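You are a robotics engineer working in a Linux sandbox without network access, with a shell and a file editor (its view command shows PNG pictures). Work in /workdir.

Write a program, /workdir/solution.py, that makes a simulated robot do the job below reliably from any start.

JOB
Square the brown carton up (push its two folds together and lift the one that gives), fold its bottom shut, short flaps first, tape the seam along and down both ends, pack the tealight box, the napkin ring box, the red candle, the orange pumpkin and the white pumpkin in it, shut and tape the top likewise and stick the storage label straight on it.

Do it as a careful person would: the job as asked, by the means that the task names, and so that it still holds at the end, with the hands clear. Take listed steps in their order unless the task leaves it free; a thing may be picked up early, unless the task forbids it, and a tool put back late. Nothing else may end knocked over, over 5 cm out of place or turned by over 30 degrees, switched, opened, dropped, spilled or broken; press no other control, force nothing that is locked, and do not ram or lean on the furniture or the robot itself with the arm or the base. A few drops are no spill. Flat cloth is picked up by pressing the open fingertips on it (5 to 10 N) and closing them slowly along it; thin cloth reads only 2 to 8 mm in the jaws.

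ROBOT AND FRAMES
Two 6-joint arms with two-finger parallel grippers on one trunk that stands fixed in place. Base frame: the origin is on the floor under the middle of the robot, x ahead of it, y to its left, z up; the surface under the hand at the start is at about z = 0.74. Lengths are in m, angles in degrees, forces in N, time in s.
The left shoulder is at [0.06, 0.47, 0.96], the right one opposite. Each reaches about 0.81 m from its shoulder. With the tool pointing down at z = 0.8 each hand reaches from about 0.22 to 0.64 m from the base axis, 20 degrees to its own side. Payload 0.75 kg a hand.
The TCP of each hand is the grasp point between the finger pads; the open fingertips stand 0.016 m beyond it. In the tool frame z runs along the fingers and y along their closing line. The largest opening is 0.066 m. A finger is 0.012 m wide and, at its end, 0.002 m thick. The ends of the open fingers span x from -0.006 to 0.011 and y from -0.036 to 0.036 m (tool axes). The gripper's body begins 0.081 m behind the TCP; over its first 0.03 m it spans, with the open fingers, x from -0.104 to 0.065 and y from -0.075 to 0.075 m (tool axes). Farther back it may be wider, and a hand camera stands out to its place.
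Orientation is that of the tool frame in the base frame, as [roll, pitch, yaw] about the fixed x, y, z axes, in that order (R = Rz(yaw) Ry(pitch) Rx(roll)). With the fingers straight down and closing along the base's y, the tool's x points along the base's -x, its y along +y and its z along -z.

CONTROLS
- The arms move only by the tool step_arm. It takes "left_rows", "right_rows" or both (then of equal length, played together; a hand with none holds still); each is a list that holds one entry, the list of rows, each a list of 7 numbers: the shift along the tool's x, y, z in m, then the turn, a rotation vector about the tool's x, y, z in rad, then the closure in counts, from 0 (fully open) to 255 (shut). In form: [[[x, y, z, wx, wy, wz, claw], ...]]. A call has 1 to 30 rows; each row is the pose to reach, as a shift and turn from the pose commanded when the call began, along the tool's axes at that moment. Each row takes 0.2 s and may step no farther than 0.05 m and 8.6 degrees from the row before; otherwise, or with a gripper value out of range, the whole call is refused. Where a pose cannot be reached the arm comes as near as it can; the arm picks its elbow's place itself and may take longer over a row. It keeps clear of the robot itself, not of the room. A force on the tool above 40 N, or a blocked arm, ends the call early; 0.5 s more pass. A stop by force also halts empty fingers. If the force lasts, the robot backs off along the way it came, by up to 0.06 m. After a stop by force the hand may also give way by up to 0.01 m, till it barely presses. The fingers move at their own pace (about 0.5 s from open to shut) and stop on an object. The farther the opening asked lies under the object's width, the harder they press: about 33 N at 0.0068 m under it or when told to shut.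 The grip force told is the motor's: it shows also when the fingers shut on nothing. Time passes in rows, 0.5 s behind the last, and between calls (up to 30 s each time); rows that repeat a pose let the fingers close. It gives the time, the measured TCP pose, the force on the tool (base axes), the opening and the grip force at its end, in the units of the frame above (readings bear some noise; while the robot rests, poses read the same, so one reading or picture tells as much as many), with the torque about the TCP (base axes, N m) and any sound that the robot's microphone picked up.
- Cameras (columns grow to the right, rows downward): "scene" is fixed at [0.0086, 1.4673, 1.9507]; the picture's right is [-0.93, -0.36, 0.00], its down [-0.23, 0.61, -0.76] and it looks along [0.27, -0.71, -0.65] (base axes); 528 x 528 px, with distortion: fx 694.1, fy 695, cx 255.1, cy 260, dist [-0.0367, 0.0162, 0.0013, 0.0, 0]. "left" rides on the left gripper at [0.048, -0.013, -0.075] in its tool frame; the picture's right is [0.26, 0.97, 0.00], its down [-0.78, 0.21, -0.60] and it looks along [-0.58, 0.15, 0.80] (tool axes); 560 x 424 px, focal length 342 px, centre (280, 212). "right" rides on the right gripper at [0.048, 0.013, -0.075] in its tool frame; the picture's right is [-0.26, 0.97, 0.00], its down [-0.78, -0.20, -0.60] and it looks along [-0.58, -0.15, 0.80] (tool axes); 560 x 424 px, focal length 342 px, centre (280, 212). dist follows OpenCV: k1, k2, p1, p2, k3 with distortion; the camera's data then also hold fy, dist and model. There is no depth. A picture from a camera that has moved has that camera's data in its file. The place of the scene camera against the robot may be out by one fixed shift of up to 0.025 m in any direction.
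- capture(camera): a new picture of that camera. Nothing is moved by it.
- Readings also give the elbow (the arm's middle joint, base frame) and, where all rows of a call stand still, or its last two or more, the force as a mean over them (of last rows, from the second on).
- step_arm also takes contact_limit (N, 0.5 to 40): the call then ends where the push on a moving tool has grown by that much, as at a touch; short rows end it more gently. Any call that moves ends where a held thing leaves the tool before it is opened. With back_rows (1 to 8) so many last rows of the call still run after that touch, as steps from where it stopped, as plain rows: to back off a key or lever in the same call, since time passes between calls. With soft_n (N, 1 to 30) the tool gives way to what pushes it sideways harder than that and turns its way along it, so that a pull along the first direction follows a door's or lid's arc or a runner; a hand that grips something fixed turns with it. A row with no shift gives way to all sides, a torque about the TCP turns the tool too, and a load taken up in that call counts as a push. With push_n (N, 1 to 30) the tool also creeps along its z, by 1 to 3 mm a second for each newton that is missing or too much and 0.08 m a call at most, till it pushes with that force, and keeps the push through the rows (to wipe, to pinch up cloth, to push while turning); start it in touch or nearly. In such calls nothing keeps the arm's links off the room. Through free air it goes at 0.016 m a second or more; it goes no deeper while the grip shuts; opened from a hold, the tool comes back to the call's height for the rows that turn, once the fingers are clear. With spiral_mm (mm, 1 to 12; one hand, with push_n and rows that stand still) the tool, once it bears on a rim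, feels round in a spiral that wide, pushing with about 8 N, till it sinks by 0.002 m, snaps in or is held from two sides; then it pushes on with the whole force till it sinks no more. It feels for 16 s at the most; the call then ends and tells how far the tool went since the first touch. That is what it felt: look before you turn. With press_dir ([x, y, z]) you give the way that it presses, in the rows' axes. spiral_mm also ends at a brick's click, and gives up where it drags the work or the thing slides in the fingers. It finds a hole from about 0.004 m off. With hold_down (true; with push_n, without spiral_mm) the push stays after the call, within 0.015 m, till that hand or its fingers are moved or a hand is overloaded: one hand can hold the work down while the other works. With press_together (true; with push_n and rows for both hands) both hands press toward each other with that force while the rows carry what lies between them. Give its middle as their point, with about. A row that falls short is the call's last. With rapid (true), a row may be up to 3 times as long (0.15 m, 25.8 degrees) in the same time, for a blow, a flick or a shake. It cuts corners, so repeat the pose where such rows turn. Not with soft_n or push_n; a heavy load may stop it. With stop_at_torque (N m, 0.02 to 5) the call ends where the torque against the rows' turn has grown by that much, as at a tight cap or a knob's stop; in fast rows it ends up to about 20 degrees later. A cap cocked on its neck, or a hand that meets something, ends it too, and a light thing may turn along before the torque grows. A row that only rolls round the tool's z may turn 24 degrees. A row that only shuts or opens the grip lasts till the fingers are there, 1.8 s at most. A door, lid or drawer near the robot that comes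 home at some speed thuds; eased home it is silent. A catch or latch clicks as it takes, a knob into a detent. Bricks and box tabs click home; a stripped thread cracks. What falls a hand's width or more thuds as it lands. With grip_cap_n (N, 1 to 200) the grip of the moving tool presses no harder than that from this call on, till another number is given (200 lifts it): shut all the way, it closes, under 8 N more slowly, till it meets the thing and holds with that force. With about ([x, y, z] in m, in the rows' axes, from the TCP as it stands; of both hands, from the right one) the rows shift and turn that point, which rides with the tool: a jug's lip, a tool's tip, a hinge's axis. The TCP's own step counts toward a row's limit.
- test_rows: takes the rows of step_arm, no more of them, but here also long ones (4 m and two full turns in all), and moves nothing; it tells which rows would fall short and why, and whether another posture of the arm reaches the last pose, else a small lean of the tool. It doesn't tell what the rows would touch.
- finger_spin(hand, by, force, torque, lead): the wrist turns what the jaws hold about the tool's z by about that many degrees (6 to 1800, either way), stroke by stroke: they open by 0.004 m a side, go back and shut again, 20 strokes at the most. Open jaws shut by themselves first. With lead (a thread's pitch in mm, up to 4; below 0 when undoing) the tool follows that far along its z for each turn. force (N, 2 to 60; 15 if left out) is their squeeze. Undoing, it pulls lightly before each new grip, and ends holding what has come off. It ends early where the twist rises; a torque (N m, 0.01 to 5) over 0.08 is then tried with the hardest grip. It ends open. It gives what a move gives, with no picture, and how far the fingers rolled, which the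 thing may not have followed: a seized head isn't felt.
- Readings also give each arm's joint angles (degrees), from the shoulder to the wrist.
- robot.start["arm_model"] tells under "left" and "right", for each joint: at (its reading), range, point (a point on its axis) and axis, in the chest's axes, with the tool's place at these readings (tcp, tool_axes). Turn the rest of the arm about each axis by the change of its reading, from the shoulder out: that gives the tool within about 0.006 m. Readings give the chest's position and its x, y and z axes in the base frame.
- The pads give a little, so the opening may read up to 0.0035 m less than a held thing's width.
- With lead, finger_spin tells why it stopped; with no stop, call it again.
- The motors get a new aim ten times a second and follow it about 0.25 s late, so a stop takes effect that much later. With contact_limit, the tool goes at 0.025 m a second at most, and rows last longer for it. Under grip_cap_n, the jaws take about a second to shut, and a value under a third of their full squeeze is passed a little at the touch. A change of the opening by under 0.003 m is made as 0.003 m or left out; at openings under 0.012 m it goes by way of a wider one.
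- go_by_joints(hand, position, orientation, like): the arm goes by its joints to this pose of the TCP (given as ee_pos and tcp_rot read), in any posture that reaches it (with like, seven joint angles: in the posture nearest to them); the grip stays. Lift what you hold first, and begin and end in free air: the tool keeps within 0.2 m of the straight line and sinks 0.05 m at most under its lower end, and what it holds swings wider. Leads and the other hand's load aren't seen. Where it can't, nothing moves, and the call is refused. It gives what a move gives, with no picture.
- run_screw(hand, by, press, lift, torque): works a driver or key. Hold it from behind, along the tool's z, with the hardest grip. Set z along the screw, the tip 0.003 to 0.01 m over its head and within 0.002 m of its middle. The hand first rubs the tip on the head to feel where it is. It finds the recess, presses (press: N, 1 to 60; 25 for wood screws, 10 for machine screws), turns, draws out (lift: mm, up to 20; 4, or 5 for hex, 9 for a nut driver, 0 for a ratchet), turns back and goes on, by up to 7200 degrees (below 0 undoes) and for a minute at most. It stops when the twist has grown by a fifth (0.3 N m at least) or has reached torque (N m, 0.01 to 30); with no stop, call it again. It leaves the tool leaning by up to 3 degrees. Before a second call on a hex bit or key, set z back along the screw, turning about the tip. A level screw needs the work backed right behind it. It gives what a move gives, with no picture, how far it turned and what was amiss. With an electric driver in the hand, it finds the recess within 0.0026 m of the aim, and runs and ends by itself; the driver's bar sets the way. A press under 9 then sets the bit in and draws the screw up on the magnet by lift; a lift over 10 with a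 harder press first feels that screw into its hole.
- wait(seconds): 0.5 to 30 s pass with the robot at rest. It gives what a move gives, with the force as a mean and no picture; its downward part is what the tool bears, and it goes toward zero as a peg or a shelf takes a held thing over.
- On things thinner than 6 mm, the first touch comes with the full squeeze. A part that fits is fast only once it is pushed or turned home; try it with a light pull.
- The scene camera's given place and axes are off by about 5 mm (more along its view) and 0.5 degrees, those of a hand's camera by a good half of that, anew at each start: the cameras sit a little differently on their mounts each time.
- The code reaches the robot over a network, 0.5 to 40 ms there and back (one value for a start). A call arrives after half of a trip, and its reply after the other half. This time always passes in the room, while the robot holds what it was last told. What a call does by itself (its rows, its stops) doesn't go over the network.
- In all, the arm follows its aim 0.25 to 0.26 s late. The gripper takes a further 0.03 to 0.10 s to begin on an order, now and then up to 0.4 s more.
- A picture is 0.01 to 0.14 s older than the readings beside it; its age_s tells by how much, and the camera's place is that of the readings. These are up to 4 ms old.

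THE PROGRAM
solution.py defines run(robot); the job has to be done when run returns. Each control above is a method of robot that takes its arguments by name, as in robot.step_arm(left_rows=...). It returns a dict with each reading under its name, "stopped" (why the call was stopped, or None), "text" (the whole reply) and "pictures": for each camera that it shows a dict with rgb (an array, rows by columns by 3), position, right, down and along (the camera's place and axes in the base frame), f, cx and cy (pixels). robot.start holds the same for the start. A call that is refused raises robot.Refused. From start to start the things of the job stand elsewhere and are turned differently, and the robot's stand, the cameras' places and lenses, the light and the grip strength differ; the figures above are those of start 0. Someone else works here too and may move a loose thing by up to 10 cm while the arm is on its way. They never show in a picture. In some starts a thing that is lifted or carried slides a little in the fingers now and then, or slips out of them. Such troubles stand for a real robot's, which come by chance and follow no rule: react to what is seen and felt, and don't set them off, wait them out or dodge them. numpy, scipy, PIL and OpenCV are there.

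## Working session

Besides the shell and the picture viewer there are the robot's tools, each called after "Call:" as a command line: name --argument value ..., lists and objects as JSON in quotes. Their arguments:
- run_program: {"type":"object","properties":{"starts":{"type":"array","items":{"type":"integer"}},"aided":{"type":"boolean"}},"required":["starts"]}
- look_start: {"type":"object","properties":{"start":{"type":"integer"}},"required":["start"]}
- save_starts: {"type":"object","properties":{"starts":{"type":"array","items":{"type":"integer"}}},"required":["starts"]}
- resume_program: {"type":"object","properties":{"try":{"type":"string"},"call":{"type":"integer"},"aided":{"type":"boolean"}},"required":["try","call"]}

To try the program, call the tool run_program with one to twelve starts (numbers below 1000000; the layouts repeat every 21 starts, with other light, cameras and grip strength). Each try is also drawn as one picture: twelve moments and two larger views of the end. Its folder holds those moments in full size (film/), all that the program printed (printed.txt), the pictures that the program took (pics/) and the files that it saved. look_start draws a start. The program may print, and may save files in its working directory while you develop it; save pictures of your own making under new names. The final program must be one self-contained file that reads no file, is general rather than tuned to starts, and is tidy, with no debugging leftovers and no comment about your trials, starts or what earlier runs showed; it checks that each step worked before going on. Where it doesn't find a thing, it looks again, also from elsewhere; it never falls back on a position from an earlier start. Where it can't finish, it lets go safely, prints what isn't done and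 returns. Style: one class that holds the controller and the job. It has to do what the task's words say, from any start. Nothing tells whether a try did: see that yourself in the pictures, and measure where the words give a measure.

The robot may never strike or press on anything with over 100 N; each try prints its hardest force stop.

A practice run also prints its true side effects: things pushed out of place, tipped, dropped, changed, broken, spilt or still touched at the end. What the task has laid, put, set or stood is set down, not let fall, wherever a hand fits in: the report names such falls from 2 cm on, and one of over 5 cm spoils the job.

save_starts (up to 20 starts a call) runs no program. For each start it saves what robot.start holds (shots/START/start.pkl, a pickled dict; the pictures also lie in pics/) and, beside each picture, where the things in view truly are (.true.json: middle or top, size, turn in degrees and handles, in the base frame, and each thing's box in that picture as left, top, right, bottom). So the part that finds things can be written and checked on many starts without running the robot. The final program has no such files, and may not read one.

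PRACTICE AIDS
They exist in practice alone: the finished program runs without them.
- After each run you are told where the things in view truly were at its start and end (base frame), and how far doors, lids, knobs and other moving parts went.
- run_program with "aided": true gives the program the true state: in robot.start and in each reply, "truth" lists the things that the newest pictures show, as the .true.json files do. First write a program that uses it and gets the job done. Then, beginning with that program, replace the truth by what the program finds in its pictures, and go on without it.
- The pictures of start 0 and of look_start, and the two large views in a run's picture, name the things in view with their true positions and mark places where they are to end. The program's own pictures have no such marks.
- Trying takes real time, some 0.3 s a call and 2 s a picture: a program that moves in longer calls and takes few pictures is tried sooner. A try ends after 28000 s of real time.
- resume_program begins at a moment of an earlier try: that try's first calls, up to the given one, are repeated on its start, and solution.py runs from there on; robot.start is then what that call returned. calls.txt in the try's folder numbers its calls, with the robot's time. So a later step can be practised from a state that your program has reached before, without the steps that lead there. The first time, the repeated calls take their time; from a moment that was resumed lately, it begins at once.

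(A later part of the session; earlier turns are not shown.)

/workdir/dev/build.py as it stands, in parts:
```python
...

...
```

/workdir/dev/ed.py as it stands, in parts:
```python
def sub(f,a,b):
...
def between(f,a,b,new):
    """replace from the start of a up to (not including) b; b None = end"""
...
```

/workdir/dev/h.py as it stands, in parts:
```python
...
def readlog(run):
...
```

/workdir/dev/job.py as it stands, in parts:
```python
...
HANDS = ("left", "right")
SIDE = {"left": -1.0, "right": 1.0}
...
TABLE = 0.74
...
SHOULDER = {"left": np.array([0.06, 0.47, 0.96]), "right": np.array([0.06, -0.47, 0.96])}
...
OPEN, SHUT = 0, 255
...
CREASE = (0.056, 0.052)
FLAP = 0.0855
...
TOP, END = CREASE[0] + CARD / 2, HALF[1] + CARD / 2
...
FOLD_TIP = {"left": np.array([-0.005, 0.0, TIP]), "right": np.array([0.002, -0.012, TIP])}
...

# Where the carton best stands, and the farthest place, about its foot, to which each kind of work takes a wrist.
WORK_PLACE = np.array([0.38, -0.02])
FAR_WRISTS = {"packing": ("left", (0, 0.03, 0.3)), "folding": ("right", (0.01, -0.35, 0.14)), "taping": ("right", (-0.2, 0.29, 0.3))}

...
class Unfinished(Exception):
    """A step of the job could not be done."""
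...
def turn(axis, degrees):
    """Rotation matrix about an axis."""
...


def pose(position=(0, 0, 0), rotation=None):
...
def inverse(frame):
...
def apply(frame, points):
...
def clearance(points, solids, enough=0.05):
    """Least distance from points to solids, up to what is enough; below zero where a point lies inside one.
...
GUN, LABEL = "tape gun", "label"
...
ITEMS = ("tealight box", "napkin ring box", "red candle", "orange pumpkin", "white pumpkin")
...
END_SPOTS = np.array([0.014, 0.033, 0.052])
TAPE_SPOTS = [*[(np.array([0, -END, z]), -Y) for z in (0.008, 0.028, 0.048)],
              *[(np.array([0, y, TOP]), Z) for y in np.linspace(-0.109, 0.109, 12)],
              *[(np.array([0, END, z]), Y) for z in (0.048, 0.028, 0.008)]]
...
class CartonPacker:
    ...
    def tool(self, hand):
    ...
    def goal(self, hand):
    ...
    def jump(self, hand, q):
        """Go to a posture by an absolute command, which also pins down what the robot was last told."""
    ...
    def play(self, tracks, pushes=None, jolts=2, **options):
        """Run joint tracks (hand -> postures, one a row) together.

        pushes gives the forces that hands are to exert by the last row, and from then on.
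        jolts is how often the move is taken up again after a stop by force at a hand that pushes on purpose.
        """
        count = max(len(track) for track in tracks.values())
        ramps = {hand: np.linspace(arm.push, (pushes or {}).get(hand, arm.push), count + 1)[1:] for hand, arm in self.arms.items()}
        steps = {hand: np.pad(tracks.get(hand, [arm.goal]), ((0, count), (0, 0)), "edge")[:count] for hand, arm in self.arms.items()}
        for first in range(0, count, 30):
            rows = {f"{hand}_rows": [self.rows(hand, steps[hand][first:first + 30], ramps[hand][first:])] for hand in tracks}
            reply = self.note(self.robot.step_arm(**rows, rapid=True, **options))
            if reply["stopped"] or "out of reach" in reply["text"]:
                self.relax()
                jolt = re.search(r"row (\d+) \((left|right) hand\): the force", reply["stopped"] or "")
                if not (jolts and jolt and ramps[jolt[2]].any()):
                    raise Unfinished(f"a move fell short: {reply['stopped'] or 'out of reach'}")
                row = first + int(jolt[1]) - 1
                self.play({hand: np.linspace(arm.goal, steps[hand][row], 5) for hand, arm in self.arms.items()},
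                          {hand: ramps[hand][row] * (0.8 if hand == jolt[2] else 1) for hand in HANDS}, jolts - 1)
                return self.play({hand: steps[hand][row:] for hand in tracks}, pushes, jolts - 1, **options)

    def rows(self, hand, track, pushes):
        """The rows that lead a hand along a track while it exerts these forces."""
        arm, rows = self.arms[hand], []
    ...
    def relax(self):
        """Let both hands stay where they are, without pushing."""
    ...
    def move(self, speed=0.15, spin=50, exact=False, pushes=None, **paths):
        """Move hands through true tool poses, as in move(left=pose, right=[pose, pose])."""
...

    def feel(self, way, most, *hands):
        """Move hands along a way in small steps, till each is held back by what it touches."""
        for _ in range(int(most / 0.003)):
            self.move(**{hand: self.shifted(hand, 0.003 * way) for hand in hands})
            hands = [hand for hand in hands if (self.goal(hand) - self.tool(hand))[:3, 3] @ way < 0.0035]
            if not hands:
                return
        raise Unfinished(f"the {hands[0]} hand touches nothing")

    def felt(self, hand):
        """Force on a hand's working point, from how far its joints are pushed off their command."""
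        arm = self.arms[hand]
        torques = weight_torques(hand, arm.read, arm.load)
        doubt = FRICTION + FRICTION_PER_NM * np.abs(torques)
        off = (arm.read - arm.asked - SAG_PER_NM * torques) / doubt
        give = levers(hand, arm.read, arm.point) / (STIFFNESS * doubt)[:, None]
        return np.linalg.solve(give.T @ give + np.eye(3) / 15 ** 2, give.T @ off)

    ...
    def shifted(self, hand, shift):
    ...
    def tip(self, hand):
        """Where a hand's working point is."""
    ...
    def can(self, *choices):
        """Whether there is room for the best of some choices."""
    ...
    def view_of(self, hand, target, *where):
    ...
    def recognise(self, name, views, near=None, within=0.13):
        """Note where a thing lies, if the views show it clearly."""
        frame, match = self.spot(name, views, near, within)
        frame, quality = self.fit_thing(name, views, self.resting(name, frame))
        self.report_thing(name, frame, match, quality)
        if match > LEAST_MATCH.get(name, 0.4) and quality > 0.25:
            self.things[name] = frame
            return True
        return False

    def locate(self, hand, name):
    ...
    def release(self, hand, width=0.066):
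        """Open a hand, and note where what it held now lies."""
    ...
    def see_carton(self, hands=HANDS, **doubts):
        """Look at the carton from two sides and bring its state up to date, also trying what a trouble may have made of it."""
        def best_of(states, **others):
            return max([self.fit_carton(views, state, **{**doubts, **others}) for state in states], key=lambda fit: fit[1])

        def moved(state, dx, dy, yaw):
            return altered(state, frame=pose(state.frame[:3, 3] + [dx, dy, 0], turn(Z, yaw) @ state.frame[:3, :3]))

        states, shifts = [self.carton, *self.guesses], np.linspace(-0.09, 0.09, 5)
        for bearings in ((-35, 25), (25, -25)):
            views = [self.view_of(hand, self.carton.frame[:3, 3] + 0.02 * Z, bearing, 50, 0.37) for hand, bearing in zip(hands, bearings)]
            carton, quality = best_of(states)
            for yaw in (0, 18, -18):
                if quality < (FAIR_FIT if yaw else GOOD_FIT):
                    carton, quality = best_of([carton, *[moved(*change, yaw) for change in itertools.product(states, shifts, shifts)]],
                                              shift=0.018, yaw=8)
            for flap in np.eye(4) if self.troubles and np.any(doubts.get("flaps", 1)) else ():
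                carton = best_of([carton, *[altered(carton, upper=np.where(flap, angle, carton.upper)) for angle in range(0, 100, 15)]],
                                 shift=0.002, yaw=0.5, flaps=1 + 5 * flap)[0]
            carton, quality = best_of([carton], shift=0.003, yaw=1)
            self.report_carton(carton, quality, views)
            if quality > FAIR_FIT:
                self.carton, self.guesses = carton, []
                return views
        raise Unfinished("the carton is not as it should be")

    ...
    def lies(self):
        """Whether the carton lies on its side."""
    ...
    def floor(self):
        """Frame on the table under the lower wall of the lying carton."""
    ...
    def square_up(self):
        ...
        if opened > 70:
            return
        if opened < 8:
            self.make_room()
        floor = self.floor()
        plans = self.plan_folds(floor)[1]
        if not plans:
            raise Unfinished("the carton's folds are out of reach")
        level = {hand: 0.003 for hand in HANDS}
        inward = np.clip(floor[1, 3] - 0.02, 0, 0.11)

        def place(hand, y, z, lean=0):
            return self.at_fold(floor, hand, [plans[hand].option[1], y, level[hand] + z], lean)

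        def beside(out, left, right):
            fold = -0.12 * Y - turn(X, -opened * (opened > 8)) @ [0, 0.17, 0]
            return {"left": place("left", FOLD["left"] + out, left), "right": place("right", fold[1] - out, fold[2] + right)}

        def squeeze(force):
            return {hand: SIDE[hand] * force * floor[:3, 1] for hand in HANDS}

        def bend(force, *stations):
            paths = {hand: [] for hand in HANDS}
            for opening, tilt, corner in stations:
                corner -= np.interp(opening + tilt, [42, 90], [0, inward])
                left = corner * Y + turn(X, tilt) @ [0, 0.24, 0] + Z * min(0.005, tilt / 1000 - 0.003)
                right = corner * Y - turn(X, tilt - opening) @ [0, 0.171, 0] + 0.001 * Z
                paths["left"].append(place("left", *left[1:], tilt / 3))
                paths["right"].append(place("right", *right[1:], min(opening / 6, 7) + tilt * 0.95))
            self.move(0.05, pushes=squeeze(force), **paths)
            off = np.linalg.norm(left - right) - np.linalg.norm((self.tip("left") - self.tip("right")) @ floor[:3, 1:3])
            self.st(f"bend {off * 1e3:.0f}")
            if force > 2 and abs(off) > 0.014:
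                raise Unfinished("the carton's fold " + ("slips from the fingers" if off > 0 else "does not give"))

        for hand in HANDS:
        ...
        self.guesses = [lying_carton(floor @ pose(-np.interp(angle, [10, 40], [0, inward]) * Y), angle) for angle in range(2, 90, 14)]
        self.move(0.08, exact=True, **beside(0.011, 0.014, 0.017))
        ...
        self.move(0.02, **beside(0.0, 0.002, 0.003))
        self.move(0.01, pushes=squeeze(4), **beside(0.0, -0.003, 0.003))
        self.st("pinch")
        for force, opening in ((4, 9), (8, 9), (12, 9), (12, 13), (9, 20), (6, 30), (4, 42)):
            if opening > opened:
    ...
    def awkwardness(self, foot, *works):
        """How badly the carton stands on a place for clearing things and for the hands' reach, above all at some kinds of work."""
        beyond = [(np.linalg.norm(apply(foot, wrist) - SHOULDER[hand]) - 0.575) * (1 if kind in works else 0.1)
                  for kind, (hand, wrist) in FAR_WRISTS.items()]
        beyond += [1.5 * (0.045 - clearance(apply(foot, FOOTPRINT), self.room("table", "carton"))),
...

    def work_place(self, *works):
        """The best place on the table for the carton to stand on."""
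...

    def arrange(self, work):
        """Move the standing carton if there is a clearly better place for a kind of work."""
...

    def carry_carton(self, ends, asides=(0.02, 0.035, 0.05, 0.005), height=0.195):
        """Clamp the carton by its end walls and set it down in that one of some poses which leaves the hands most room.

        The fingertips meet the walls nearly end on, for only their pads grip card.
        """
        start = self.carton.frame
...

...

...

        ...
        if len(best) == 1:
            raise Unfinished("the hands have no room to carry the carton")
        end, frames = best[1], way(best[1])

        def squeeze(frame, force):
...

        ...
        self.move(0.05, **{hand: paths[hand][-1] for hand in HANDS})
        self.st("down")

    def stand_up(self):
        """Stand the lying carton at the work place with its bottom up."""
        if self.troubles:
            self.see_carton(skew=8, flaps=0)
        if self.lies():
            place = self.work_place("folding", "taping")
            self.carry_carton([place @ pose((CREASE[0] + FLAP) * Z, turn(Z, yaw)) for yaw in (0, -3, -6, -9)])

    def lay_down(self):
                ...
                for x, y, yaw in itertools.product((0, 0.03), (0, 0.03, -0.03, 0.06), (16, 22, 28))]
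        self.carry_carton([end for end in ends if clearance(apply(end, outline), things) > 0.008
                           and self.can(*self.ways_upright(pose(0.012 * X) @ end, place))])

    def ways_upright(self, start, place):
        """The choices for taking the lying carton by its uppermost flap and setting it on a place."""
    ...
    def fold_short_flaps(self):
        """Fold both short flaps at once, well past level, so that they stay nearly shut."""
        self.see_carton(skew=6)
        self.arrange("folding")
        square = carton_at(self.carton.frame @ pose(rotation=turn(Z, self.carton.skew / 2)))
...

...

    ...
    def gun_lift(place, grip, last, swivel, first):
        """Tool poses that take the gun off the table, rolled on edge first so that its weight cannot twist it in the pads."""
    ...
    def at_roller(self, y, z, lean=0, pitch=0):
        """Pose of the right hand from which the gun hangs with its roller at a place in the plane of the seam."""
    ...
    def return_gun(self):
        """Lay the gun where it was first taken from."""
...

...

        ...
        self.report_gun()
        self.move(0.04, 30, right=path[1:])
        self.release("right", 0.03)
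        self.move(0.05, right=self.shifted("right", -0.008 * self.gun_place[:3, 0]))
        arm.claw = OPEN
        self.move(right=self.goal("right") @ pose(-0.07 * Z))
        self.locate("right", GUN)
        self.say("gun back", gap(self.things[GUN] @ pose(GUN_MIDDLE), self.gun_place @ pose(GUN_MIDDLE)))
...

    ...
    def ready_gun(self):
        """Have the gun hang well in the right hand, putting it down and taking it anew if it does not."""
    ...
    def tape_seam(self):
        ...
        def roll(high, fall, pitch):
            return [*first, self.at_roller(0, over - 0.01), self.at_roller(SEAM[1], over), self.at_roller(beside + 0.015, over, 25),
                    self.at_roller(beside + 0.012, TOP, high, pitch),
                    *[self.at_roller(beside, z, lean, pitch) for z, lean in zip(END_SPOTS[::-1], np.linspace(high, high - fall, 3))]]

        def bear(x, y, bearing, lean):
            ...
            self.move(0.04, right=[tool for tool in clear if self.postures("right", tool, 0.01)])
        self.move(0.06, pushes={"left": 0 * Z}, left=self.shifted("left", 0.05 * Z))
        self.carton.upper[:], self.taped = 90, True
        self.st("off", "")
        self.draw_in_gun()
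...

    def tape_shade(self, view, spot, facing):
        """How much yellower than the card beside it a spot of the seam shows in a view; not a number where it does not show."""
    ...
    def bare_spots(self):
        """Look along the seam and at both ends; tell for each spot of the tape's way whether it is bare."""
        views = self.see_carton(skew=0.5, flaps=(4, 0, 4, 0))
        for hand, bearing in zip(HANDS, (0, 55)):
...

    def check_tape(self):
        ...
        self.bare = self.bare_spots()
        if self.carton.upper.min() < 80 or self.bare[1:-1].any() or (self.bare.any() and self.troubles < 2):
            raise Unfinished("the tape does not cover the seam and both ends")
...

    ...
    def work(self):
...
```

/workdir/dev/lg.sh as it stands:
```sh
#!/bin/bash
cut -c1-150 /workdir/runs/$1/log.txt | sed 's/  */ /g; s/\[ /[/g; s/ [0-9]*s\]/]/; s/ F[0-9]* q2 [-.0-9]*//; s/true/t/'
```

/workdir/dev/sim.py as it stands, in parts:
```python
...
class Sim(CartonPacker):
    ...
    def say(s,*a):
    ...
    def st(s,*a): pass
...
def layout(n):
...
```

```bash
cd /workdir && cat dev/sim.py; cat dev/ed.py; ls shots | tr '\n' ' '
```

```text
"""kinematic run of job steps with ideal perception: sim.py [-v] layouts... ; STEPS env = comma list"""
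import sys,os,io,contextlib,traceback; sys.path.insert(0,'/workdir/dev')
from views import *
import warnings; warnings.simplefilter('ignore')
class Fake:
    class Refused(Exception): pass
    def __init__(s): s.start=pickle.load(open('/workdir/shots/5/start.pkl','rb')); s.t=0; s.n=0
    def rep(s):
        s.n+=1; d=dict(time=s.t,stopped=None,text='heard: rip snap')
        for k,a in s.J.arms.items():
            T=arm_chain(k,a.goal)[2]
            d.update({k+'_ee_pos':T[:3,3],k+'_tcp_rot':Rotation.from_matrix(T[:3,:3]).as_euler('xyz',degrees=True),k+'_joint angles':np.degrees(np.insert(a.goal,2,0)),k+'_width':max(0.066*(1-a.claw/255),getattr(s.J,'fake_width',0) if a.claw==255 else 0),k+'_force':np.zeros(3),k+'_finger_force':0})
        return d
    def step_arm(s,**k):
        for n,r in k.items():
            if n.endswith('_rows') and n!='back_rows':
                r=np.array(r[0]); P=[np.eye(4)]+[small_motion(x[:3],x[3:6]) for x in r]; m=len(r)
                g=np.array([gap(a,b) for a,b in zip(P,P[1:])]).max(0)
                assert g[0]<.15 and g[1]<25.8,g
        s.t+=0.2*m+.5; return s.rep()
    def wait(s,seconds): s.t+=seconds; return s.rep()
    def go_by_joints(s,**k): return s.rep()
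class Sim(CartonPacker):
    def __init__(s,L):
        R=Fake(); R.J=s; super().__init__(R); s.worst={}; s.verbose=os.environ.get("Q")
        for h in HANDS: s.jump(h,np.radians(SURVEY[0]))
        s.table_edge=L['edge']; s.carton=lying_carton(L['flat'],2); s.things={k:L[k] for k in SHAPES}
        s.fixtures.append(block(s.things[LABEL], [-0.034, -0.061, -0.075], [0.086, 0.061, 0])); s.gun_home=L[GUN]
    def say(s,*a):
        print(*[round(float(x),3) if isinstance(x,(float,np.floating)) else x for x in a])
        if a[0]=='plan' and a[4]<4: s.worst[a[2]]=min(a[4],s.worst.get(a[2],99))
        if a[0]=='work place' and len(a[5])>1: s.worst[a[5]]='%.0f,%.0f,%d'%(a[1]*100,a[2]*100,a[3])
        if a[0]=='gain' and a[2]>.015: s.worst['g']=s.worst.get('g','')+' %s%.0f'%(a[1][0],a[2]*1e3)
    def st(s,*a): pass
    def see_carton(s,hands=HANDS,**k):
        for h,b in zip(hands,(-35,25)): s.aim_camera(h,s.carton.frame[:3,3]+.02*Z,b,50,.37)
        return []
    def look(s,h): return None
    def play(s,tracks,*a,**k):
        super().play(tracks,*a,**k)
        if s.arms['right'].holds==GUN and 'right' in tracks:
            for q in tracks['right']:
                T=s.tool_at('right',q)
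                if apply(T,s.arms['right'].point)[2]>.8 and abs(T[2,2])>.4: s.worst['twist']=max(s.worst.get('twist',0),round(float(abs(T[2,2])),2))
        m=s.margin('left',s.arms['left'].goal,s.arm_solids('right'),s.arms['left'].width)
        if m<.004: print('ARMS',round(m*1e3)); s.worst['arms_'+s.step]=min(round(m*1e3),s.worst.get('arms_'+s.step,99))
exec(open('/workdir/dev/sim_stubs.py').read())
def layout(n):
    f=f'/workdir/dev/cal/layout{n}.pkl'
    if not os.path.exists(f):
        J,V,T=cal([r for r in RUNS if r.endswith(f'start{n}')][0]); L={k:true_frame(T,k) for k in list(SHAPES)+['flat']}; L[GUN]=L[GUN]@pose(-.006*X); L['edge']=J.find_table_edge(V); pickle.dump(L,open(f,'wb'))
    return pickle.load(open(f,'rb'))
def one(n):
    out=io.StringIO(); t=time.time(); J=Sim(layout(n)); res='ok'
    with contextlib.redirect_stdout(out):
        try:
            for J.step in os.environ.get('STEPS',ALL).split(';'): print('##',J.step); eval('J.'+J.step+('' if '(' in J.step else '()'))
        except Unfinished as e: res=f'FAIL {J.step}: {e}'; res+=' @'+' '.join(f'{f.name}:{f.lineno}' for f in traceback.extract_tb(e.__traceback__)[2:5])
    return (out.getvalue() if '-v' in sys.argv else '')+f'{n} {res} t={J.robot.t:.0f} calls={J.robot.n} cpu={time.time()-t:.0f} {J.worst}'
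if __name__=='__main__':
    from multiprocessing import Pool
    for r in Pool(2).imap(one,[int(a) for a in sys.argv[1:] if a[0]!='-'] or [int(r.split('start')[1]) for r in RUNS]): print(r)
def sub(f,a,b):
    f='/workdir/'+(f if '/' in f else 'src/'+[n for n in __import__('os').listdir('/workdir/src') if n.startswith(f)][0])
    s=open(f).read(); assert s.count(a)==1,(f,a,s.count(a)); open(f,'w').write(s.replace(a,b))
def between(f,a,b,new):
    """replace from the start of a up to (not including) b; b None = end"""
    f='/workdir/'+(f if '/' in f else 'src/'+[n for n in __import__('os').listdir('/workdir/src') if n.startswith(f)][0])
    s=open(f).read(); assert s.count(a)==1,(f,a,s.count(a)); i=s.index(a); j=s.index(b,i+1) if b else len(s); open(f,'w').write(s[:i]+new+s[j:])
0 1 10 11 12 13 14 15 16 17 18 19 2 3 4 5 6 7 8 9 
```

```bash
cd /workdir/dev && cat sim_stubs.py && cat > /tmp/e1.py <<'EOF'
import sys; sys.path.insert(0,'/workdir/dev')
from ed import *
# feel
between('10','    def feel(self','    def felt(self','''    def feel(self, way, most, *hands):
        """Move hands along a way in small steps, till each is held back by what it touches."""
        def strain(hand):
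            return np.array([(self.goal(hand) - self.tool(hand))[:3, 3] @ way, -self.arms[hand].force @ way])

        limits = {hand: strain(hand) + (0.01, 15) for hand in hands}
        for _ in range(int(most / 0.002)):
            before = {hand: strain(hand) for hand in hands}
            self.move(**{hand: self.shifted(hand, 0.002 * way) for hand in hands})
            hands = [hand for hand in hands if (strain(hand) < limits[hand]).all()]
            limits.update({hand: strain(hand) + (0.003, 12) for hand in hands if strain(hand)[0] < before[hand][0] + 0.0008})
            if not hands:
                return
        raise Unfinished(f"the {hands[0]} hand touches nothing")

''')
# play
sub('10','''            if reply["stopped"] or "out of reach" in reply["text"]:
                self.relax()
                jolt = re.search(r"row (\\d+) \\((left|right) hand\\): the force", reply["stopped"] or "")
                if not (jolts and jolt and ramps[jolt[2]].any()):
''','''            short = re.findall(r"(left|right) hand out of reach", reply["text"])
            if reply["stopped"] or any(np.abs(self.arms[hand].read - self.arms[hand].goal).max() > 0.6 for hand in short):
                self.relax()
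                jolt = re.search(r"row (\\d+) \\((left|right) hand\\): the force", reply["stopped"] or "")
                if not (jolts and jolt and ramps[jolt[2]].any()):
''')
sub('10','''                return self.play({hand: steps[hand][row:] for hand in tracks}, pushes, jolts - 1, **options)
''','''                return self.play({hand: steps[hand][row:] for hand in tracks}, pushes, jolts - 1, **options)
            for hand in short:
                self.jump(hand, self.arms[hand].goal)
''')
# square up
sub('40','''        level = {hand: 0.003 for hand in HANDS}
''','''        level, inset = {hand: 0.003 for hand in HANDS}, 0.0
''')
sub('40','''[plans[hand].option[1], y, level[hand] + z], lean)''','''[plans[hand].option[1], y + SIDE[hand] * inset, level[hand] + z], lean)''')
sub('40','''        def squeeze(force):
            return {hand: SIDE[hand] * force * floor[:3, 1] for hand in HANDS}

''','''        def squeeze(force, down=0.0):
            return {hand: SIDE[hand] * force * floor[:3, 1] - down * (hand == "left") * Z for hand in HANDS}

        def slack():
            meant, found = (np.subtract(*[apply(tool(hand), FOLD_TIP[hand]) for hand in HANDS]) for tool in (self.goal, self.tool))
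            return np.linalg.norm(meant @ floor[:3, 1:3]) - np.linalg.norm(found @ floor[:3, 1:3])

''')
sub('40','''Z * min(0.005, tilt / 1000 - 0.003)''','''Z * np.interp(opening + tilt, [42, 55, 70], [0, 0.004, 0.005])''')
sub('40','''            self.move(0.05, pushes=squeeze(force), **paths)
            off = np.linalg.norm(left - right) - np.linalg.norm((self.tip("left") - self.tip("right")) @ floor[:3, 1:3])
            self.st(f"bend {off * 1e3:.0f}")
            if force > 2 and abs(off) > 0.014:
                raise Unfinished("the carton's fold " + ("slips from the fingers" if off > 0 else "does not give"))
''','''            self.move(0.05, pushes=squeeze(force, 2.5 * (force > 3)), **paths)
            self.st(f"bend {slack() * 1e3:.0f}")
            if force > 2 and abs(slack()) > 0.014:
                raise Unfinished("the carton's fold " + ("slips from the fingers" if slack() > 0 else "does not give"))
''')
sub('40','''        self.move(0.01, pushes=squeeze(4), **beside(0.0, -0.003, 0.003))
        self.st("pinch")
''','''        for _ in range(2):
            self.move(0.01, pushes=squeeze(4, 2.5), **beside(0.0, 0.0, 0.003))
            inset += slack() / 2
            self.st(f"pinch {inset * 1e3:.1f}")
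        if inset > 0.014:
            raise Unfinished("the fingers miss the carton's folds")
''')
# tape check
sub('40','''if self.troubles and np.any(doubts.get("flaps", 1)) else ():''','''if self.troubles and not self.taped and np.any(doubts.get("flaps", 1)) else ():''')
between('50','        views = self.see_carton(skew=0.5, flaps=(4, 0, 4, 0))','        if self.carton.upper.min() < 80','''        views = self.see_carton(skew=0.5, flaps=(3, 0, 3, 0))
        for bearings in ((0, 55), (30, 30)):
            for hand, bearing in zip(HANDS, bearings):
                views.append(self.view_of(hand, apply(self.carton.frame, [0, -SIDE[hand] * END, 0.04]), bearing, 42, 0.27))
            shades = np.array([[self.tape_shade(view, *spot) for spot in TAPE_SPOTS] for view in views])
            for row in shades: self.say("tape", " ".join("  ." if np.isnan(x) else "%3d" % (100 * x) for x in row))
            covered = (shades > 0.15).any(0)
            if covered.all():
                break
        return ~covered

    def check_tape(self):
        """See that the flaps stay shut and that the tape runs along the seam and down both ends."""
        self.bare, self.taped = self.bare_spots(), False
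''')
sub('50','if self.carton.upper.min() < 80 or','if self.carton.upper.min() < 76 or')
sub('50','''        self.move(0.06, pushes={"left": 0 * Z}, left=self.shifted("left", 0.05 * Z))
        self.carton.upper[:], self.taped = 90, True
''','''        self.move(0.06, pushes={"left": 0 * Z}, left=self.shifted("left", 0.05 * Z))
        self.arms["left"].claw, self.carton.upper[:], self.taped = OPEN, 90, True
''')
EOF
python3 /tmp/e1.py && python3 build.py; grep -n "def return_gun" -A8 job.py | head -12; cd ..; dev/lg.sh 086_start1 | sed -n '/^\[42[0-9]\]/p;/^\[43[0-2]\]/p' | cut -c1-150; dev/lg.sh 086_start0 | sed -n '/^\[83[0-9]\]/p' | cut -c1-150
```

```text
ALL='clear_way;square_up;stand_up;fold_short_flaps;fold_long_flaps;seal;lay_down;set_upright;rest("right");pack_all;fold_short_flaps;fold_long_flaps;seal;stick_label'
def feel(s,way,most,*hands): s.move(**{h:s.shifted(h,way*most*.4) for h in hands})
Sim.feel=feel; Sim.mark=lambda *a:0
Sim.report_thing=Sim.report_gun=lambda *a,**k:0
Sim.spot=lambda s,name,views,near=None,*a:(near,2)
Sim.fit_thing=lambda s,name,views,frame,*a:(frame,.6)
def grasp(s,hand,name,force): s.fake_width=np.mean(HELD_WIDTH.get(name,ITEM_WIDTH))+.001; CartonPacker.grasp(s,hand,name,force)
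Sim.take_stock=lambda s:0
def complain(s,t): s.worst['T']=s.worst.get('T','')+'|'+str(t)[4:]; print('TROUBLE',t)
Sim.complain=complain
Sim.look_inside=lambda s,n,near,w:w<.1
Sim.check_carton=lambda *a:0
Sim.check_tape=lambda s:setattr(s,"taped",False)
Sim.grasp=grasp
Sim.fake_width=.003
Sim.report_carton=lambda *a:0
Sim.fit_carton=lambda s,v,c,*a,**k:(c,.6)
def upright(s): s.carton=carton_at(s.work_place()@pose(.058*Z),lower=(90,)*4); s.rest('right')
def pack_all(s):
    for n in ITEMS: s.pack(n)
Sim.upright=upright; Sim.pack_all=pack_all
Sim.report_label=lambda *a:0
Sim.fit_thing=lambda s,name,views,frame,*a:(frame,.41)
def closed(s):
    s.upright(); s.carton.upper[:]=90
    for n in ITEMS: s.things.pop(n)
Sim.closed=closed
if os.environ.get('WP'):
    WP=[float(v) for v in os.environ['WP'].split(',')]
    Sim.work_place=lambda s,*a:pose([*WP[:2],TABLE],turn(Z,WP[2]))
Sim.look=lambda s,h:SimpleNamespace(rgb=1)
1650:    def return_gun(self):
1651-        """Lay the gun where it was first taken from."""
1652-        arm = self.arms["right"]
1653-
1654-        def lay(*turns):
1655-            return self.gun_lift(pose(0.001 * Z) @ self.gun_place, inverse(arm.grip), *turns)[::-1]
1656-
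1657-        path = self.begin("right", lay, GUN_TURNS, self.room("table"), arm.width).path
1658-        self.move(0.08, exact=True, right=blend(*path[:2], 0.9))
[420] 0.1 [1 109 69] t [3 106 70] sw [1 -1] w21.7 rip
[420] rips [-10. 8. 27. 52. 68. 93. 109.]
[422] off btf=0.8 rw=88.0 C(306 -74 881 y-53 t90)
[422] [-3 115 70] t [-2 113 71] sw [0 -1] w21.7 
[422] plan right lay [68, 0, 3] 26
[423] !! step_arm None ['heard: snap']
[429] [-70 -429 -103] t [-71 -428 -104] sw [1 -1] w21.7 snap
[432] TROUBLE 2 seal the right hand cannot reach [0.388 -0.386 0.856] @ seal:2079 return_gun:1648 move:578 track:562 posture:487
[835] carton q0.57 err [6. -4. -0.] y0.5 skew 1.8 [65. 89. 93. 90.]
[835] btf=90.2 ftf=90.3 ltf=90.0 rw=87.8 C(453 29 797 y-56 t90)
[835] plan right up [76] 48
[835] plan right roll [80, 15, 15] 17
[837] plan left bear [0, 0.06, 90, 30] 50
[839] check ('left',) q0.44 [8. -10. 0.]
[839] TROUBLE 3 seal2 the carton is not where it was @ seal:2075 tape_seam:1721 check_carton:1223
```

```bash
cd /workdir/dev && grep -n "def fit_carton" -A22 job.py | cut -c1-170; cat off.py; cat > /tmp/t.py <<'EOF'
import sys; sys.path.insert(0,'/workdir/dev')
from off import *
L=readlog('086_start1')
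for r in L:
    if 421<=r['right'][0]<=432: print(r['right'][0],np.degrees(r['right'][4]).round(1),np.degrees(r['right'][3]).round(1))
EOF
python3 /tmp/t.py
```

```text
1078:    def fit_carton(self, views, carton, shift=0.012, yaw=4, skew=3, flaps=5):
1079-        """Adjust a state of the carton to the views, by about these amounts; also tell how well it fits."""
1080-        def changed(values):
1081-            frame = pose(carton.frame[:3, 3] + values[:3], turn(Z, values[3]) @ carton.frame[:3, :3])
1082-            return carton_at(frame, carton.skew + values[4], carton.upper + values[5:], carton.lower)
1083-
1084-        def vertices(values):
1085-            return np.vstack([apply(frame, corners(-half, half)) for frame, half in carton_solids(changed(values))])
1086-
1087-        def outlines(view, values):
1088-            points = vertices(values)
1089-            lines, shares = along_lines(points, np.vstack([BLOCK_EDGES + k for k in range(0, len(points), 8)]), 0.012)
1090-            spots = points[lines[:, 0]] * (1 - shares) + points[lines[:, 1]] * shares
1091-            shown = ~hidden(view.frame[:3, 3], spots, carton_solids(changed(values)))
1092-            yield lines[shown], shares[shown], None
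1093-
1094-        values, quality = self.fit_edges(views, vertices, outlines, [shift, shift, 0.002, yaw, skew, *np.ones(4) * flaps])
1095-        return changed(values), quality
1096-
1097-    def find_table_edge(self, views):
1098-        """The x at which the table begins."""
1099-        wood, places = self.top_view(views, pose([0.28, 0, TABLE]), (0.14, 0.55), 0.003, lambda view: self.tint(view, "wood"))
1100-        share = wood[..., 0].mean(0)
"""offline copy of a checkpoint, on the kinematic fake robot"""
import sys; sys.path.insert(0,'/workdir/dev')
from sim import *
def state(name,fit=None):
    J=Sim(layout(5)); R=J.robot; d=pickle.load(open('/workdir/runs/'+name+'.pkl','rb')); d.pop('_n'); J.T=d.pop('_T')
    for h in HANDS:
        for k,v in J.arms[h].__dict__.items(): d['arms'][h].__dict__.setdefault(k,v)
    J.__dict__.update(d); J.step='x'
    if fit: J.carton=pickle.load(open('/workdir/runs/'+fit+'.fit','rb'))[1]
    return J
421 [ 75.9  10.7 101.3  66.9 -45.4 -61.9] [ 76.3  11.  101.5  67.6 -45.8 -62.3]
422 [ 75.9  10.7 101.3  66.9 -45.4 -61.9] [ 76.3  11.  101.5  67.6 -45.8 -62.3]
423 [ 39.4 -22.1 112.8 -14.7 -27.6 -62.1] [ 39.5 -21.8 112.7 -14.8 -27.5 -61.3]
424 [ -0.4 -10.4 104.2 -96.4 -63.7 -44.6] [ -0.3 -10.2 104.3 -96.2 -63.5 -44.5]
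425 [ -22.3   22.4  105.7 -126.  -100.3  -50.9] [ -22.5   22.7  105.5 -125.9 -100.4  -50.5]
426 [ -22.3   42.6  105.4 -126.9  -88.4  -67. ] [ -22.5   42.9  105.4 -127.   -88.2  -66.4]
427 [ -22.3   42.6  105.4 -126.9  -88.4  -67. ] [ -22.5   42.8  105.4 -127.   -88.1  -66.8]
428 [ -22.3   42.6  105.4 -126.9  -88.4  -67. ] [ -22.1   42.7  105.3 -127.   -88.7  -67.1]
429 [ -22.3   42.6  105.4 -126.9  -88.4  -67. ] [ -22.1   42.5  105.2 -127.   -88.5  -67.1]
430 [  12.9   19.7  122.  -173.2  -38.2   -5.9] [  13.1   19.5  122.  -173.   -38.    -6.7]
431 [  12.9   19.7  122.  -173.2  -38.2   -5.9] [  13.2   19.5  122.  -173.3  -38.    -6.2]
432 [  13.    18.7  123.8 -173.   -37.4   -6. ] [  13.2   18.7  123.7 -173.1  -37.5   -6.3]
```

```bash
cd /workdir/dev && cat > /tmp/e2.py <<'EOF'
import sys; sys.path.insert(0,'/workdir/dev')
from ed import *
sub('40','''if self.troubles and not self.taped and np.any(doubts.get("flaps", 1)) else ():''','''if self.troubles and np.max(doubts.get("flaps", 5)) > 4 else ():''')
sub('50','''        if self.troubles:
            self.see_carton(("left", "left"), skew=0.5, flaps=(5, 1, 5, 1))
        self.arrange("taping")
        self.ready_gun()
        self.see_carton(("left", "left"), skew=0.5, flaps=(5, 1, 5, 1))
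''','''        flaps = (5, 1, 5, 1) if self.bare[3:-3].any() else 0
        if self.troubles:
            self.see_carton(("left", "left"), skew=0.5, flaps=flaps)
        self.arrange("taping")
        self.ready_gun()
        self.see_carton(("left", "left"), skew=0.5, flaps=flaps)
''')
sub('50','''            return self.gun_lift(pose(0.001 * Z) @ self.gun_place, inverse(arm.grip), *turns)[::-1]
''','''            down = self.gun_lift(pose(0.001 * Z) @ self.gun_place, inverse(arm.grip), *turns)[::-1]
            back = pose(-0.008 * self.gun_place[:3, 0]) @ down[-1]
            return [*down, back, back @ pose(-0.07 * Z)]
''')
sub('50','''        self.move(0.04, 30, right=path[1:])
        self.release("right", 0.03)
        self.move(0.05, right=self.shifted("right", -0.008 * self.gun_place[:3, 0]))
        arm.claw = OPEN
        self.move(right=self.goal("right") @ pose(-0.07 * Z))
''','''        self.move(0.04, 30, right=path[1:-2])
        self.release("right", 0.03)
        self.move(0.05, right=path[-2])
        arm.claw = OPEN
        self.move(right=path[-1])
''')
sub('50','''                    self.at_roller(beside + 0.012, TOP, high, pitch),
                    *[self.at_roller(beside, z, lean, pitch) for z, lean in zip(END_SPOTS[::-1], np.linspace(high, high - fall, 3))]]
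''','''                    self.at_roller(beside + 0.012, TOP, high, pitch),
                    self.at_roller(beside, 0.048, high - fall / 8, pitch), self.at_roller(beside, END_SPOTS[0], high - fall, pitch)]
''')
sub('00','''# Where the carton best stands, and the farthest place, about its foot, to which each kind of work takes a wrist.''','''# Where the carton best stands; for each kind of work, the hand that has to reach farthest, the place about the
# carton's foot to which it takes its wrist, and how far from the shoulder that may be.''')
sub('00','''FAR_WRISTS = {"packing": ("left", (0, 0.03, 0.3)), "folding": ("right", (0.01, -0.35, 0.14)), "taping": ("right", (-0.2, 0.29, 0.3))}''',
'''FAR_WRISTS = {"packing": ("left", (0, 0.03, 0.3), 0.57), "folding": ("right", (0.01, -0.35, 0.14), 0.575),
              "taping": ("right", (-0.2, 0.29, 0.3), 0.545)}''')
sub('40','''        beyond = [(np.linalg.norm(apply(foot, wrist) - SHOULDER[hand]) - 0.575) * (1 if kind in works else 0.1)
                  for kind, (hand, wrist) in FAR_WRISTS.items()]''','''        beyond = [(np.linalg.norm(apply(foot, wrist) - SHOULDER[hand]) - reach) * (1 if kind in works else 0.1)
                  for kind, (hand, wrist, reach) in FAR_WRISTS.items()]''')
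EOF
python3 /tmp/e2.py && python3 build.py && cat > /tmp/t.py <<'EOF'
import sys; sys.path.insert(0,'/workdir/dev')
from sim import *
for n in range(21):
    J=Sim(layout(n)); J.say=lambda *a:0
    for k in ITEMS:
        way=np.linspace(SHOULDER["left"][:2], J.things[k][:2, 3])
        if np.linalg.norm(way - WORK_PLACE, axis=1).min() < 0.16: J.things.pop(k)
    def d(f): return '(%.0f,%.0f,%.0f) '%(f[0,3]*100,f[1,3]*100,np.degrees(np.arctan2(f[1,0],f[0,0])))+'/'.join('%.0f'%(1e3*np.linalg.norm(apply(f,w)-SHOULDER[h])) for h,w,_ in FAR_WRISTS.values())
    a=J.work_place('folding','taping'); b=J.work_place(*FAR_WRISTS); p=J.work_place('packing')
    gp=J.awkwardness(b,'packing')-J.awkwardness(p,'packing')
    for k in ITEMS: J.things.pop(k,0)
    t=J.work_place('taping'); gt=J.awkwardness(b,'taping')-J.awkwardness(t,'taping')
    print(n,'e%.2f'%J.table_edge,d(a),'| all',d(b),'| p %.0f'%(gp*1e3),'| t',d(t),'%.0f'%(gt*1e3))
EOF
python3 /tmp/t.py
```

```text
0 e0.28 (39,-5,37) 587/575/542 | all (38,-4,38) 576/578/546 | p 6 | t (39,-4,37) 583/576/547 3Traceback (most recent call last):
  File "/tmp/t.py", line 4, in <module>
    J=Sim(layout(n)); J.say=lambda *a:0
          ~~~~~~^^^
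  File "/workdir/dev/sim.py", line 51, in layout
    J,V,T=cal([r for r in RUNS if r.endswith(f'start{n}')][0]); L={k:true_frame(T,k) for k in list(SHAPES)+['flat']}; L[GUN]=L[GUN]@pose(-.006*X); L['edge']=J.find_table_edge(V); pickle.dump(L,open(f,'wb'))
              ~~~~~~~~~~~~~~~~~~~~~~~~~~~~~~~~~~~~~~~~~~~~^^^
IndexError: list index out of range
```

```bash
cd /workdir/dev && sed -i 's/for n in range(21):/for n in (5,0,2,4,7,8,9,13,16,18,20):/' /tmp/t.py && python3 /tmp/t.py
```

```text
5 e0.27 (38,-6,35) 590/551/544 | all (38,-4,38) 574/574/547 | p 2 | t (38,-6,35) 590/551/544 1
0 e0.28 (39,-5,37) 587/575/542 | all (38,-4,38) 576/578/546 | p 6 | t (39,-4,37) 583/576/547 3
2 e0.32 (43,-8,32) 642/577/533 | all (40,-4,36) 591/585/553 | p 8 | t (43,-6,35) 617/600/545 22
4 e0.22 (36,-6,35) 583/537/544 | all (37,-4,38) 568/564/547 | p 2 | t (36,-6,35) 583/537/544 2
7 e0.27 (38,-6,35) 590/551/544 | all (38,-4,38) 574/574/547 | p 3 | t (38,-6,35) 590/551/544 1
8 e0.22 (36,-6,35) 585/531/540 | all (36,-6,35) 578/528/545 | p 0 | t (36,-6,35) 583/537/544 6
9 e0.27 (38,-6,35) 590/551/544 | all (38,-4,38) 574/574/547 | p 3 | t (38,-6,35) 590/551/544 1
13 e0.22 (36,-6,35) 583/537/544 | all (37,-4,38) 568/564/547 | p 2 | t (36,-6,35) 583/537/544 2
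16 e0.21 (34,2,43) 511/582/570 | all (34,2,43) 511/582/570 | p 33 | t (36,8,57) 474/712/548 23
18 e0.22 (36,-6,35) 583/537/544 | all (38,-5,36) 579/555/548 | p 3 | t (36,-6,35) 583/537/544 2
20 e0.26 (38,-6,35) 588/547/544 | all (38,-4,38) 571/569/547 | p 1 | t (38,-6,35) 588/547/544 1
```

```bash
cd /workdir/dev && cat > /tmp/e3.py <<'EOF'
import sys; sys.path.insert(0,'/workdir/dev')
from ed import *
sub('dev/sim.py',"""        if a[0]=='gain'""","""        if a[0]=='plan' and a[2] in('roll','up'): s.worst[a[2]]=s.worst.get(a[2],'')+' '+','.join(str(x) for x in a[3])
        if a[0]=='tuck': s.worst['tuck']=s.worst.get('tuck','')+' %.0f'%a[2]
        if a[0]=='gain'""")
sub('dev/sim.py',"if a[0]=='plan' and a[4]<4:","if a[0]=='plan' and a[4]<4 and a[2] not in('roll','up'):")
EOF
python3 /tmp/e3.py; time OMP_NUM_THREADS=1 STEPS=work python3 sim.py 5 0 2 4 7 8 9 13 16 18 20 | cut -c1-420
```

```text
5 ok t=935 calls=464 cpu=60 {'ft': '38,-6,35', 'twist': 0.43, 'up': ' 76 76', 'roll': ' 80,0,0 80,15,15', 'tuck': ' 56 60', 'pft': '38,-4,38', 'lower': -1, 'arms_work': 1}
0 ok t=916 calls=453 cpu=55 {'ft': '39,-5,37', 'lift': 2, 'up': ' 76 76', 'roll': ' 80,0,0 80,15,15', 'tuck': ' 55 60', 'lay': 2, 'twist': 0.42, 'pft': '38,-4,38', 'lower': -2}
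2 ok t=1016 calls=505 cpu=70 {'ft': '43,-8,32', 'twist': 0.43, 'up': ' 76 76', 'roll': ' 80,0,0 80,10,15', 'tuck': ' 53 59', 'pft': '40,-4,36', 'lower': -1, 'g': ' p24 p24 p24 t94 f18', 'T': '|ree place for the white pumpkin is within reach', 'clamp': -1}
4 ok t=913 calls=454 cpu=49 {'ft': '36,-6,35', 'twist': 0.42, 'up': ' 76 76', 'roll': ' 80,0,0 80,15,15', 'tuck': ' 56 60', 'pft': '37,-4,38', 'lower': -1, 'arms_work': 1}
7 ok t=943 calls=468 cpu=60 {'ft': '38,-6,35', 'twist': 0.43, 'up': ' 76 76', 'roll': ' 80,0,0 80,15,15', 'tuck': ' 56 60', 'pft': '38,-4,38', 'lower': -1, 'arms_work': 1}
8 ok t=941 calls=465 cpu=70 {'slide': -1, 'ft': '36,-6,35', 'twist': 0.43, 'up': ' 76 76', 'roll': ' 80,0,0 80,15,15', 'tuck': ' 55 59', 'pft': '36,-6,35', 'lower': -3, 'arms_work': 2}
9 ok t=936 calls=465 cpu=52 {'ft': '38,-6,35', 'twist': 0.43, 'up': ' 76 76', 'roll': ' 80,0,0 80,15,15', 'tuck': ' 56 60', 'pft': '38,-4,38', 'lower': -1, 'arms_work': 1}
13 ok t=919 calls=455 cpu=53 {'ft': '36,-6,35', 'twist': 0.42, 'up': ' 76 76', 'roll': ' 80,0,0 80,15,15', 'tuck': ' 56 60', 'pft': '37,-4,38', 'lower': -1, 'arms_work': 1}
16 ok t=284 calls=139 cpu=66 {'ft': '34,2,43', 'g': ' f30 t92 t92 t92 t92', 'clamp': 3, 'T': '|hands have no room to carry the carton|hands have no room to carry the carton|hands have no room to carry the carton|hands have no room to carry the carton'}
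18 ok t=924 calls=456 cpu=46 {'ft': '36,-6,35', 'up': ' 76 76', 'roll': ' 80,0,0 80,15,15', 'tuck': ' 56 60', 'twist': 0.43, 'pft': '38,-5,36', 'lower': -3, 'arms_work': 1}
20 ok t=920 calls=454 cpu=45 {'ft': '38,-6,35', 'up': ' 76 76', 'roll': ' 80,0,0 80,15,15', 'tuck': ' 56 60', 'pft': '38,-4,38', 'lower': -1, 'arms_work': 1, 'twist': 0.43}
real	5m33.276s
user	10m22.715s
sys	0m0.143s
```

```bash
cd /workdir/dev && cat > /tmp/e3.py <<'EOF'
import sys; sys.path.insert(0,'/workdir/dev')
from ed import *
between('40','    def arrange(self, work):','    def carry_carton(','''    def arrange(self, *works):
        """Move the standing carton if there is a clearly better place for some kinds of work."""
        height = self.carton.frame[2, 3] - TABLE
        place = self.work_place(*works)
        gain = self.awkwardness(pose(-height * Z) @ self.carton.frame, *works) - self.awkwardness(place, *works)
        self.say("gain", works[0], gain)
        if gain > (0.008 if self.troubles else 0.03):
            if self.arms["right"].holds == GUN:
                self.return_gun()
            if self.carry_carton([place @ pose(height * Z, turn(Z, yaw)) for yaw in (0, -4, -8)], (0, -0.025, -0.045), height + 0.012):
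                self.see_carton(skew=1, flaps=2)

''')
sub('40','''        The fingertips meet the walls nearly end on, for only their pads grip card.
''','''        Tells whether there is room at all. The fingertips meet the walls nearly end on, for only their pads grip card.
''')
sub('40','''            raise Unfinished("the hands have no room to carry the carton")
        end, frames''','''            return False
        end, frames''')
sub('40','''        self.st("down")
''','''        self.st("down")
        return True
''')
sub('40','''        if self.lies():
            place = self.work_place("folding", "taping")
            self.carry_carton([place @ pose((CREASE[0] + FLAP) * Z, turn(Z, yaw)) for yaw in (0, -3, -6, -9)])
''','''        place = self.work_place("folding", "taping") @ pose((CREASE[0] + FLAP) * Z)
        if self.lies() and not self.carry_carton([place @ pose(rotation=turn(Z, yaw)) for yaw in (0, -3, -6, -9)]):
            raise Unfinished("the hands have no room to stand the carton up")
''')
sub('40','''        self.carry_carton([end for end in ends if clearance(apply(end, outline), things) > 0.008
                           and self.can(*self.ways_upright(pose(0.012 * X) @ end, place))])
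''','''        if not self.carry_carton([end for end in ends if clearance(apply(end, outline), things) > 0.008
                                  and self.can(*self.ways_upright(pose(0.012 * X) @ end, place))]):
            raise Unfinished("the hands have no room to lay the carton down")
''')
sub('40','''        self.see_carton(skew=6)
        self.arrange("folding")''','''        self.see_carton(skew=6)
        self.arrange("folding", "taping")''')
sub('40','''(1 if kind in works else 0.1)
                  for kind, (hand, wrist, reach) in FAR_WRISTS.items()]''','''(weight if kind in works else 0.1)
                  for kind, (hand, wrist, reach, weight) in FAR_WRISTS.items()]''')
sub('00','''FAR_WRISTS = {"packing": ("left", (0, 0.03, 0.3), 0.57), "folding": ("right", (0.01, -0.35, 0.14), 0.575),
              "taping": ("right", (-0.2, 0.29, 0.3), 0.545)}''','''FAR_WRISTS = {"packing": ("left", (0, 0.03, 0.3), 0.572, 2.5), "folding": ("right", (0.01, -0.35, 0.14), 0.575, 1),
              "taping": ("right", (-0.2, 0.29, 0.3), 0.545, 1)}''')
sub('00','''how far from the shoulder that may be.''','''how far from the shoulder that may be, and how much this matters.''')
EOF
python3 /tmp/e3.py; python3 build.py; sed -i 's/for h,w,_ in FAR/for h,w,*_ in FAR/' /tmp/t.py; python3 /tmp/t.py | sed -n '3p;9p'; time OMP_NUM_THREADS=1 STEPS=work python3 sim.py 2 16 | cut -c1-420
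```

```text
2 e0.32 (43,-8,32) 642/577/533 | all (40,-2,37) 576/590/562 | p 5 | t (43,-6,35) 617/600/545 30
16 e0.21 (34,2,43) 511/582/570 | all (34,2,43) 511/582/570 | p 33 | t (36,8,57) 474/712/548 23
2 ok t=1186 calls=593 cpu=76 {'ft': '43,-8,32', 'twist': 0.43, 'up': ' 76 76', 'roll': ' 80,0,0 80,10,15', 'tuck': ' 53 56', 'pft': '40,-2,37', 'lower': -1, 'g': ' p24 p24 f31', 'clamp': -3, 'T': '|left hand cannot reach [ 0.413 -0.14   0.923]|left hand cannot reach [ 0.487 -0.094  0.913]|left hand cannot reach [ 0.487 -0.094  0.913]|left hand cannot reach [ 0.487 -0.094  0.913]', 'peel': -2}
16 ok t=926 calls=464 cpu=134 {'ft': '34,1,44', 'g': ' t36 f26 p31 p31 p31 p31 p31 t20 f33', 'take': -2, 'twist': 0.41, 'up': ' 76 76', 'roll': ' 70,0,0 80,15,15', 'tuck': ' 65 66', 'lay': -1, 'pft': '34,1,44', 'lower': -1}
real	2m14.113s
user	3m28.774s
sys	0m0.115s
```

```bash
cd /workdir/dev && OMP_NUM_THREADS=1 STEPS=work python3 sim.py -v 2 | grep -nE "TROUBLE|gain|work place|peel|lay |bear|Not done|packed" | tail -32 | cut -c1-120
```

```text
65:gain folding 0.031
73:work place 0.43 -0.055 35.0 0.006 t
74:gain taping 0.002
80:plan left bear [0, 0.06, 90, 40] 50
82:plan left bear [0.06, 0.05, 45, 60] 15
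85:plan right lay [68, 0, 0] 26
87:work place 0.43 -0.06 31.0 0.007 f
88:gain folding 0.001
89:plan right peel [15, 40] 4
91:plan right lay [0.044] 42
92:plan left bear [0.09] 50
93:TROUBLE the left hand cannot reach [ 0.413 -0.14   0.923]
94:work place 0.43 -0.06 31.0 0.007 f
95:gain folding 0.001
96:plan right peel [0, 35] -2
98:plan right lay [-0.044] 42
99:plan left bear [0.09] 50
100:TROUBLE the left hand cannot reach [ 0.487 -0.094  0.913]
101:work place 0.43 -0.06 31.0 0.007 f
102:gain folding 0.001
103:plan right peel [0, 35] -2
105:plan right lay [-0.044] 42
106:plan left bear [0.09] 50
107:TROUBLE the left hand cannot reach [ 0.487 -0.094  0.913]
108:work place 0.43 -0.06 31.0 0.007 f
109:gain folding 0.001
110:plan right peel [0, 35] -2
112:plan right lay [-0.044] 42
113:plan left bear [0.09] 50
114:TROUBLE the left hand cannot reach [ 0.487 -0.094  0.913]
115:Not done: stick the label on; bring the hands clear.
116:2 ok t=1186 calls=593 cpu=63 {'ft': '43,-8,32', 'twist': 0.43, 'up': ' 76 76', 'roll': ' 80,0,0 80,10,15', 'tuck': '
```

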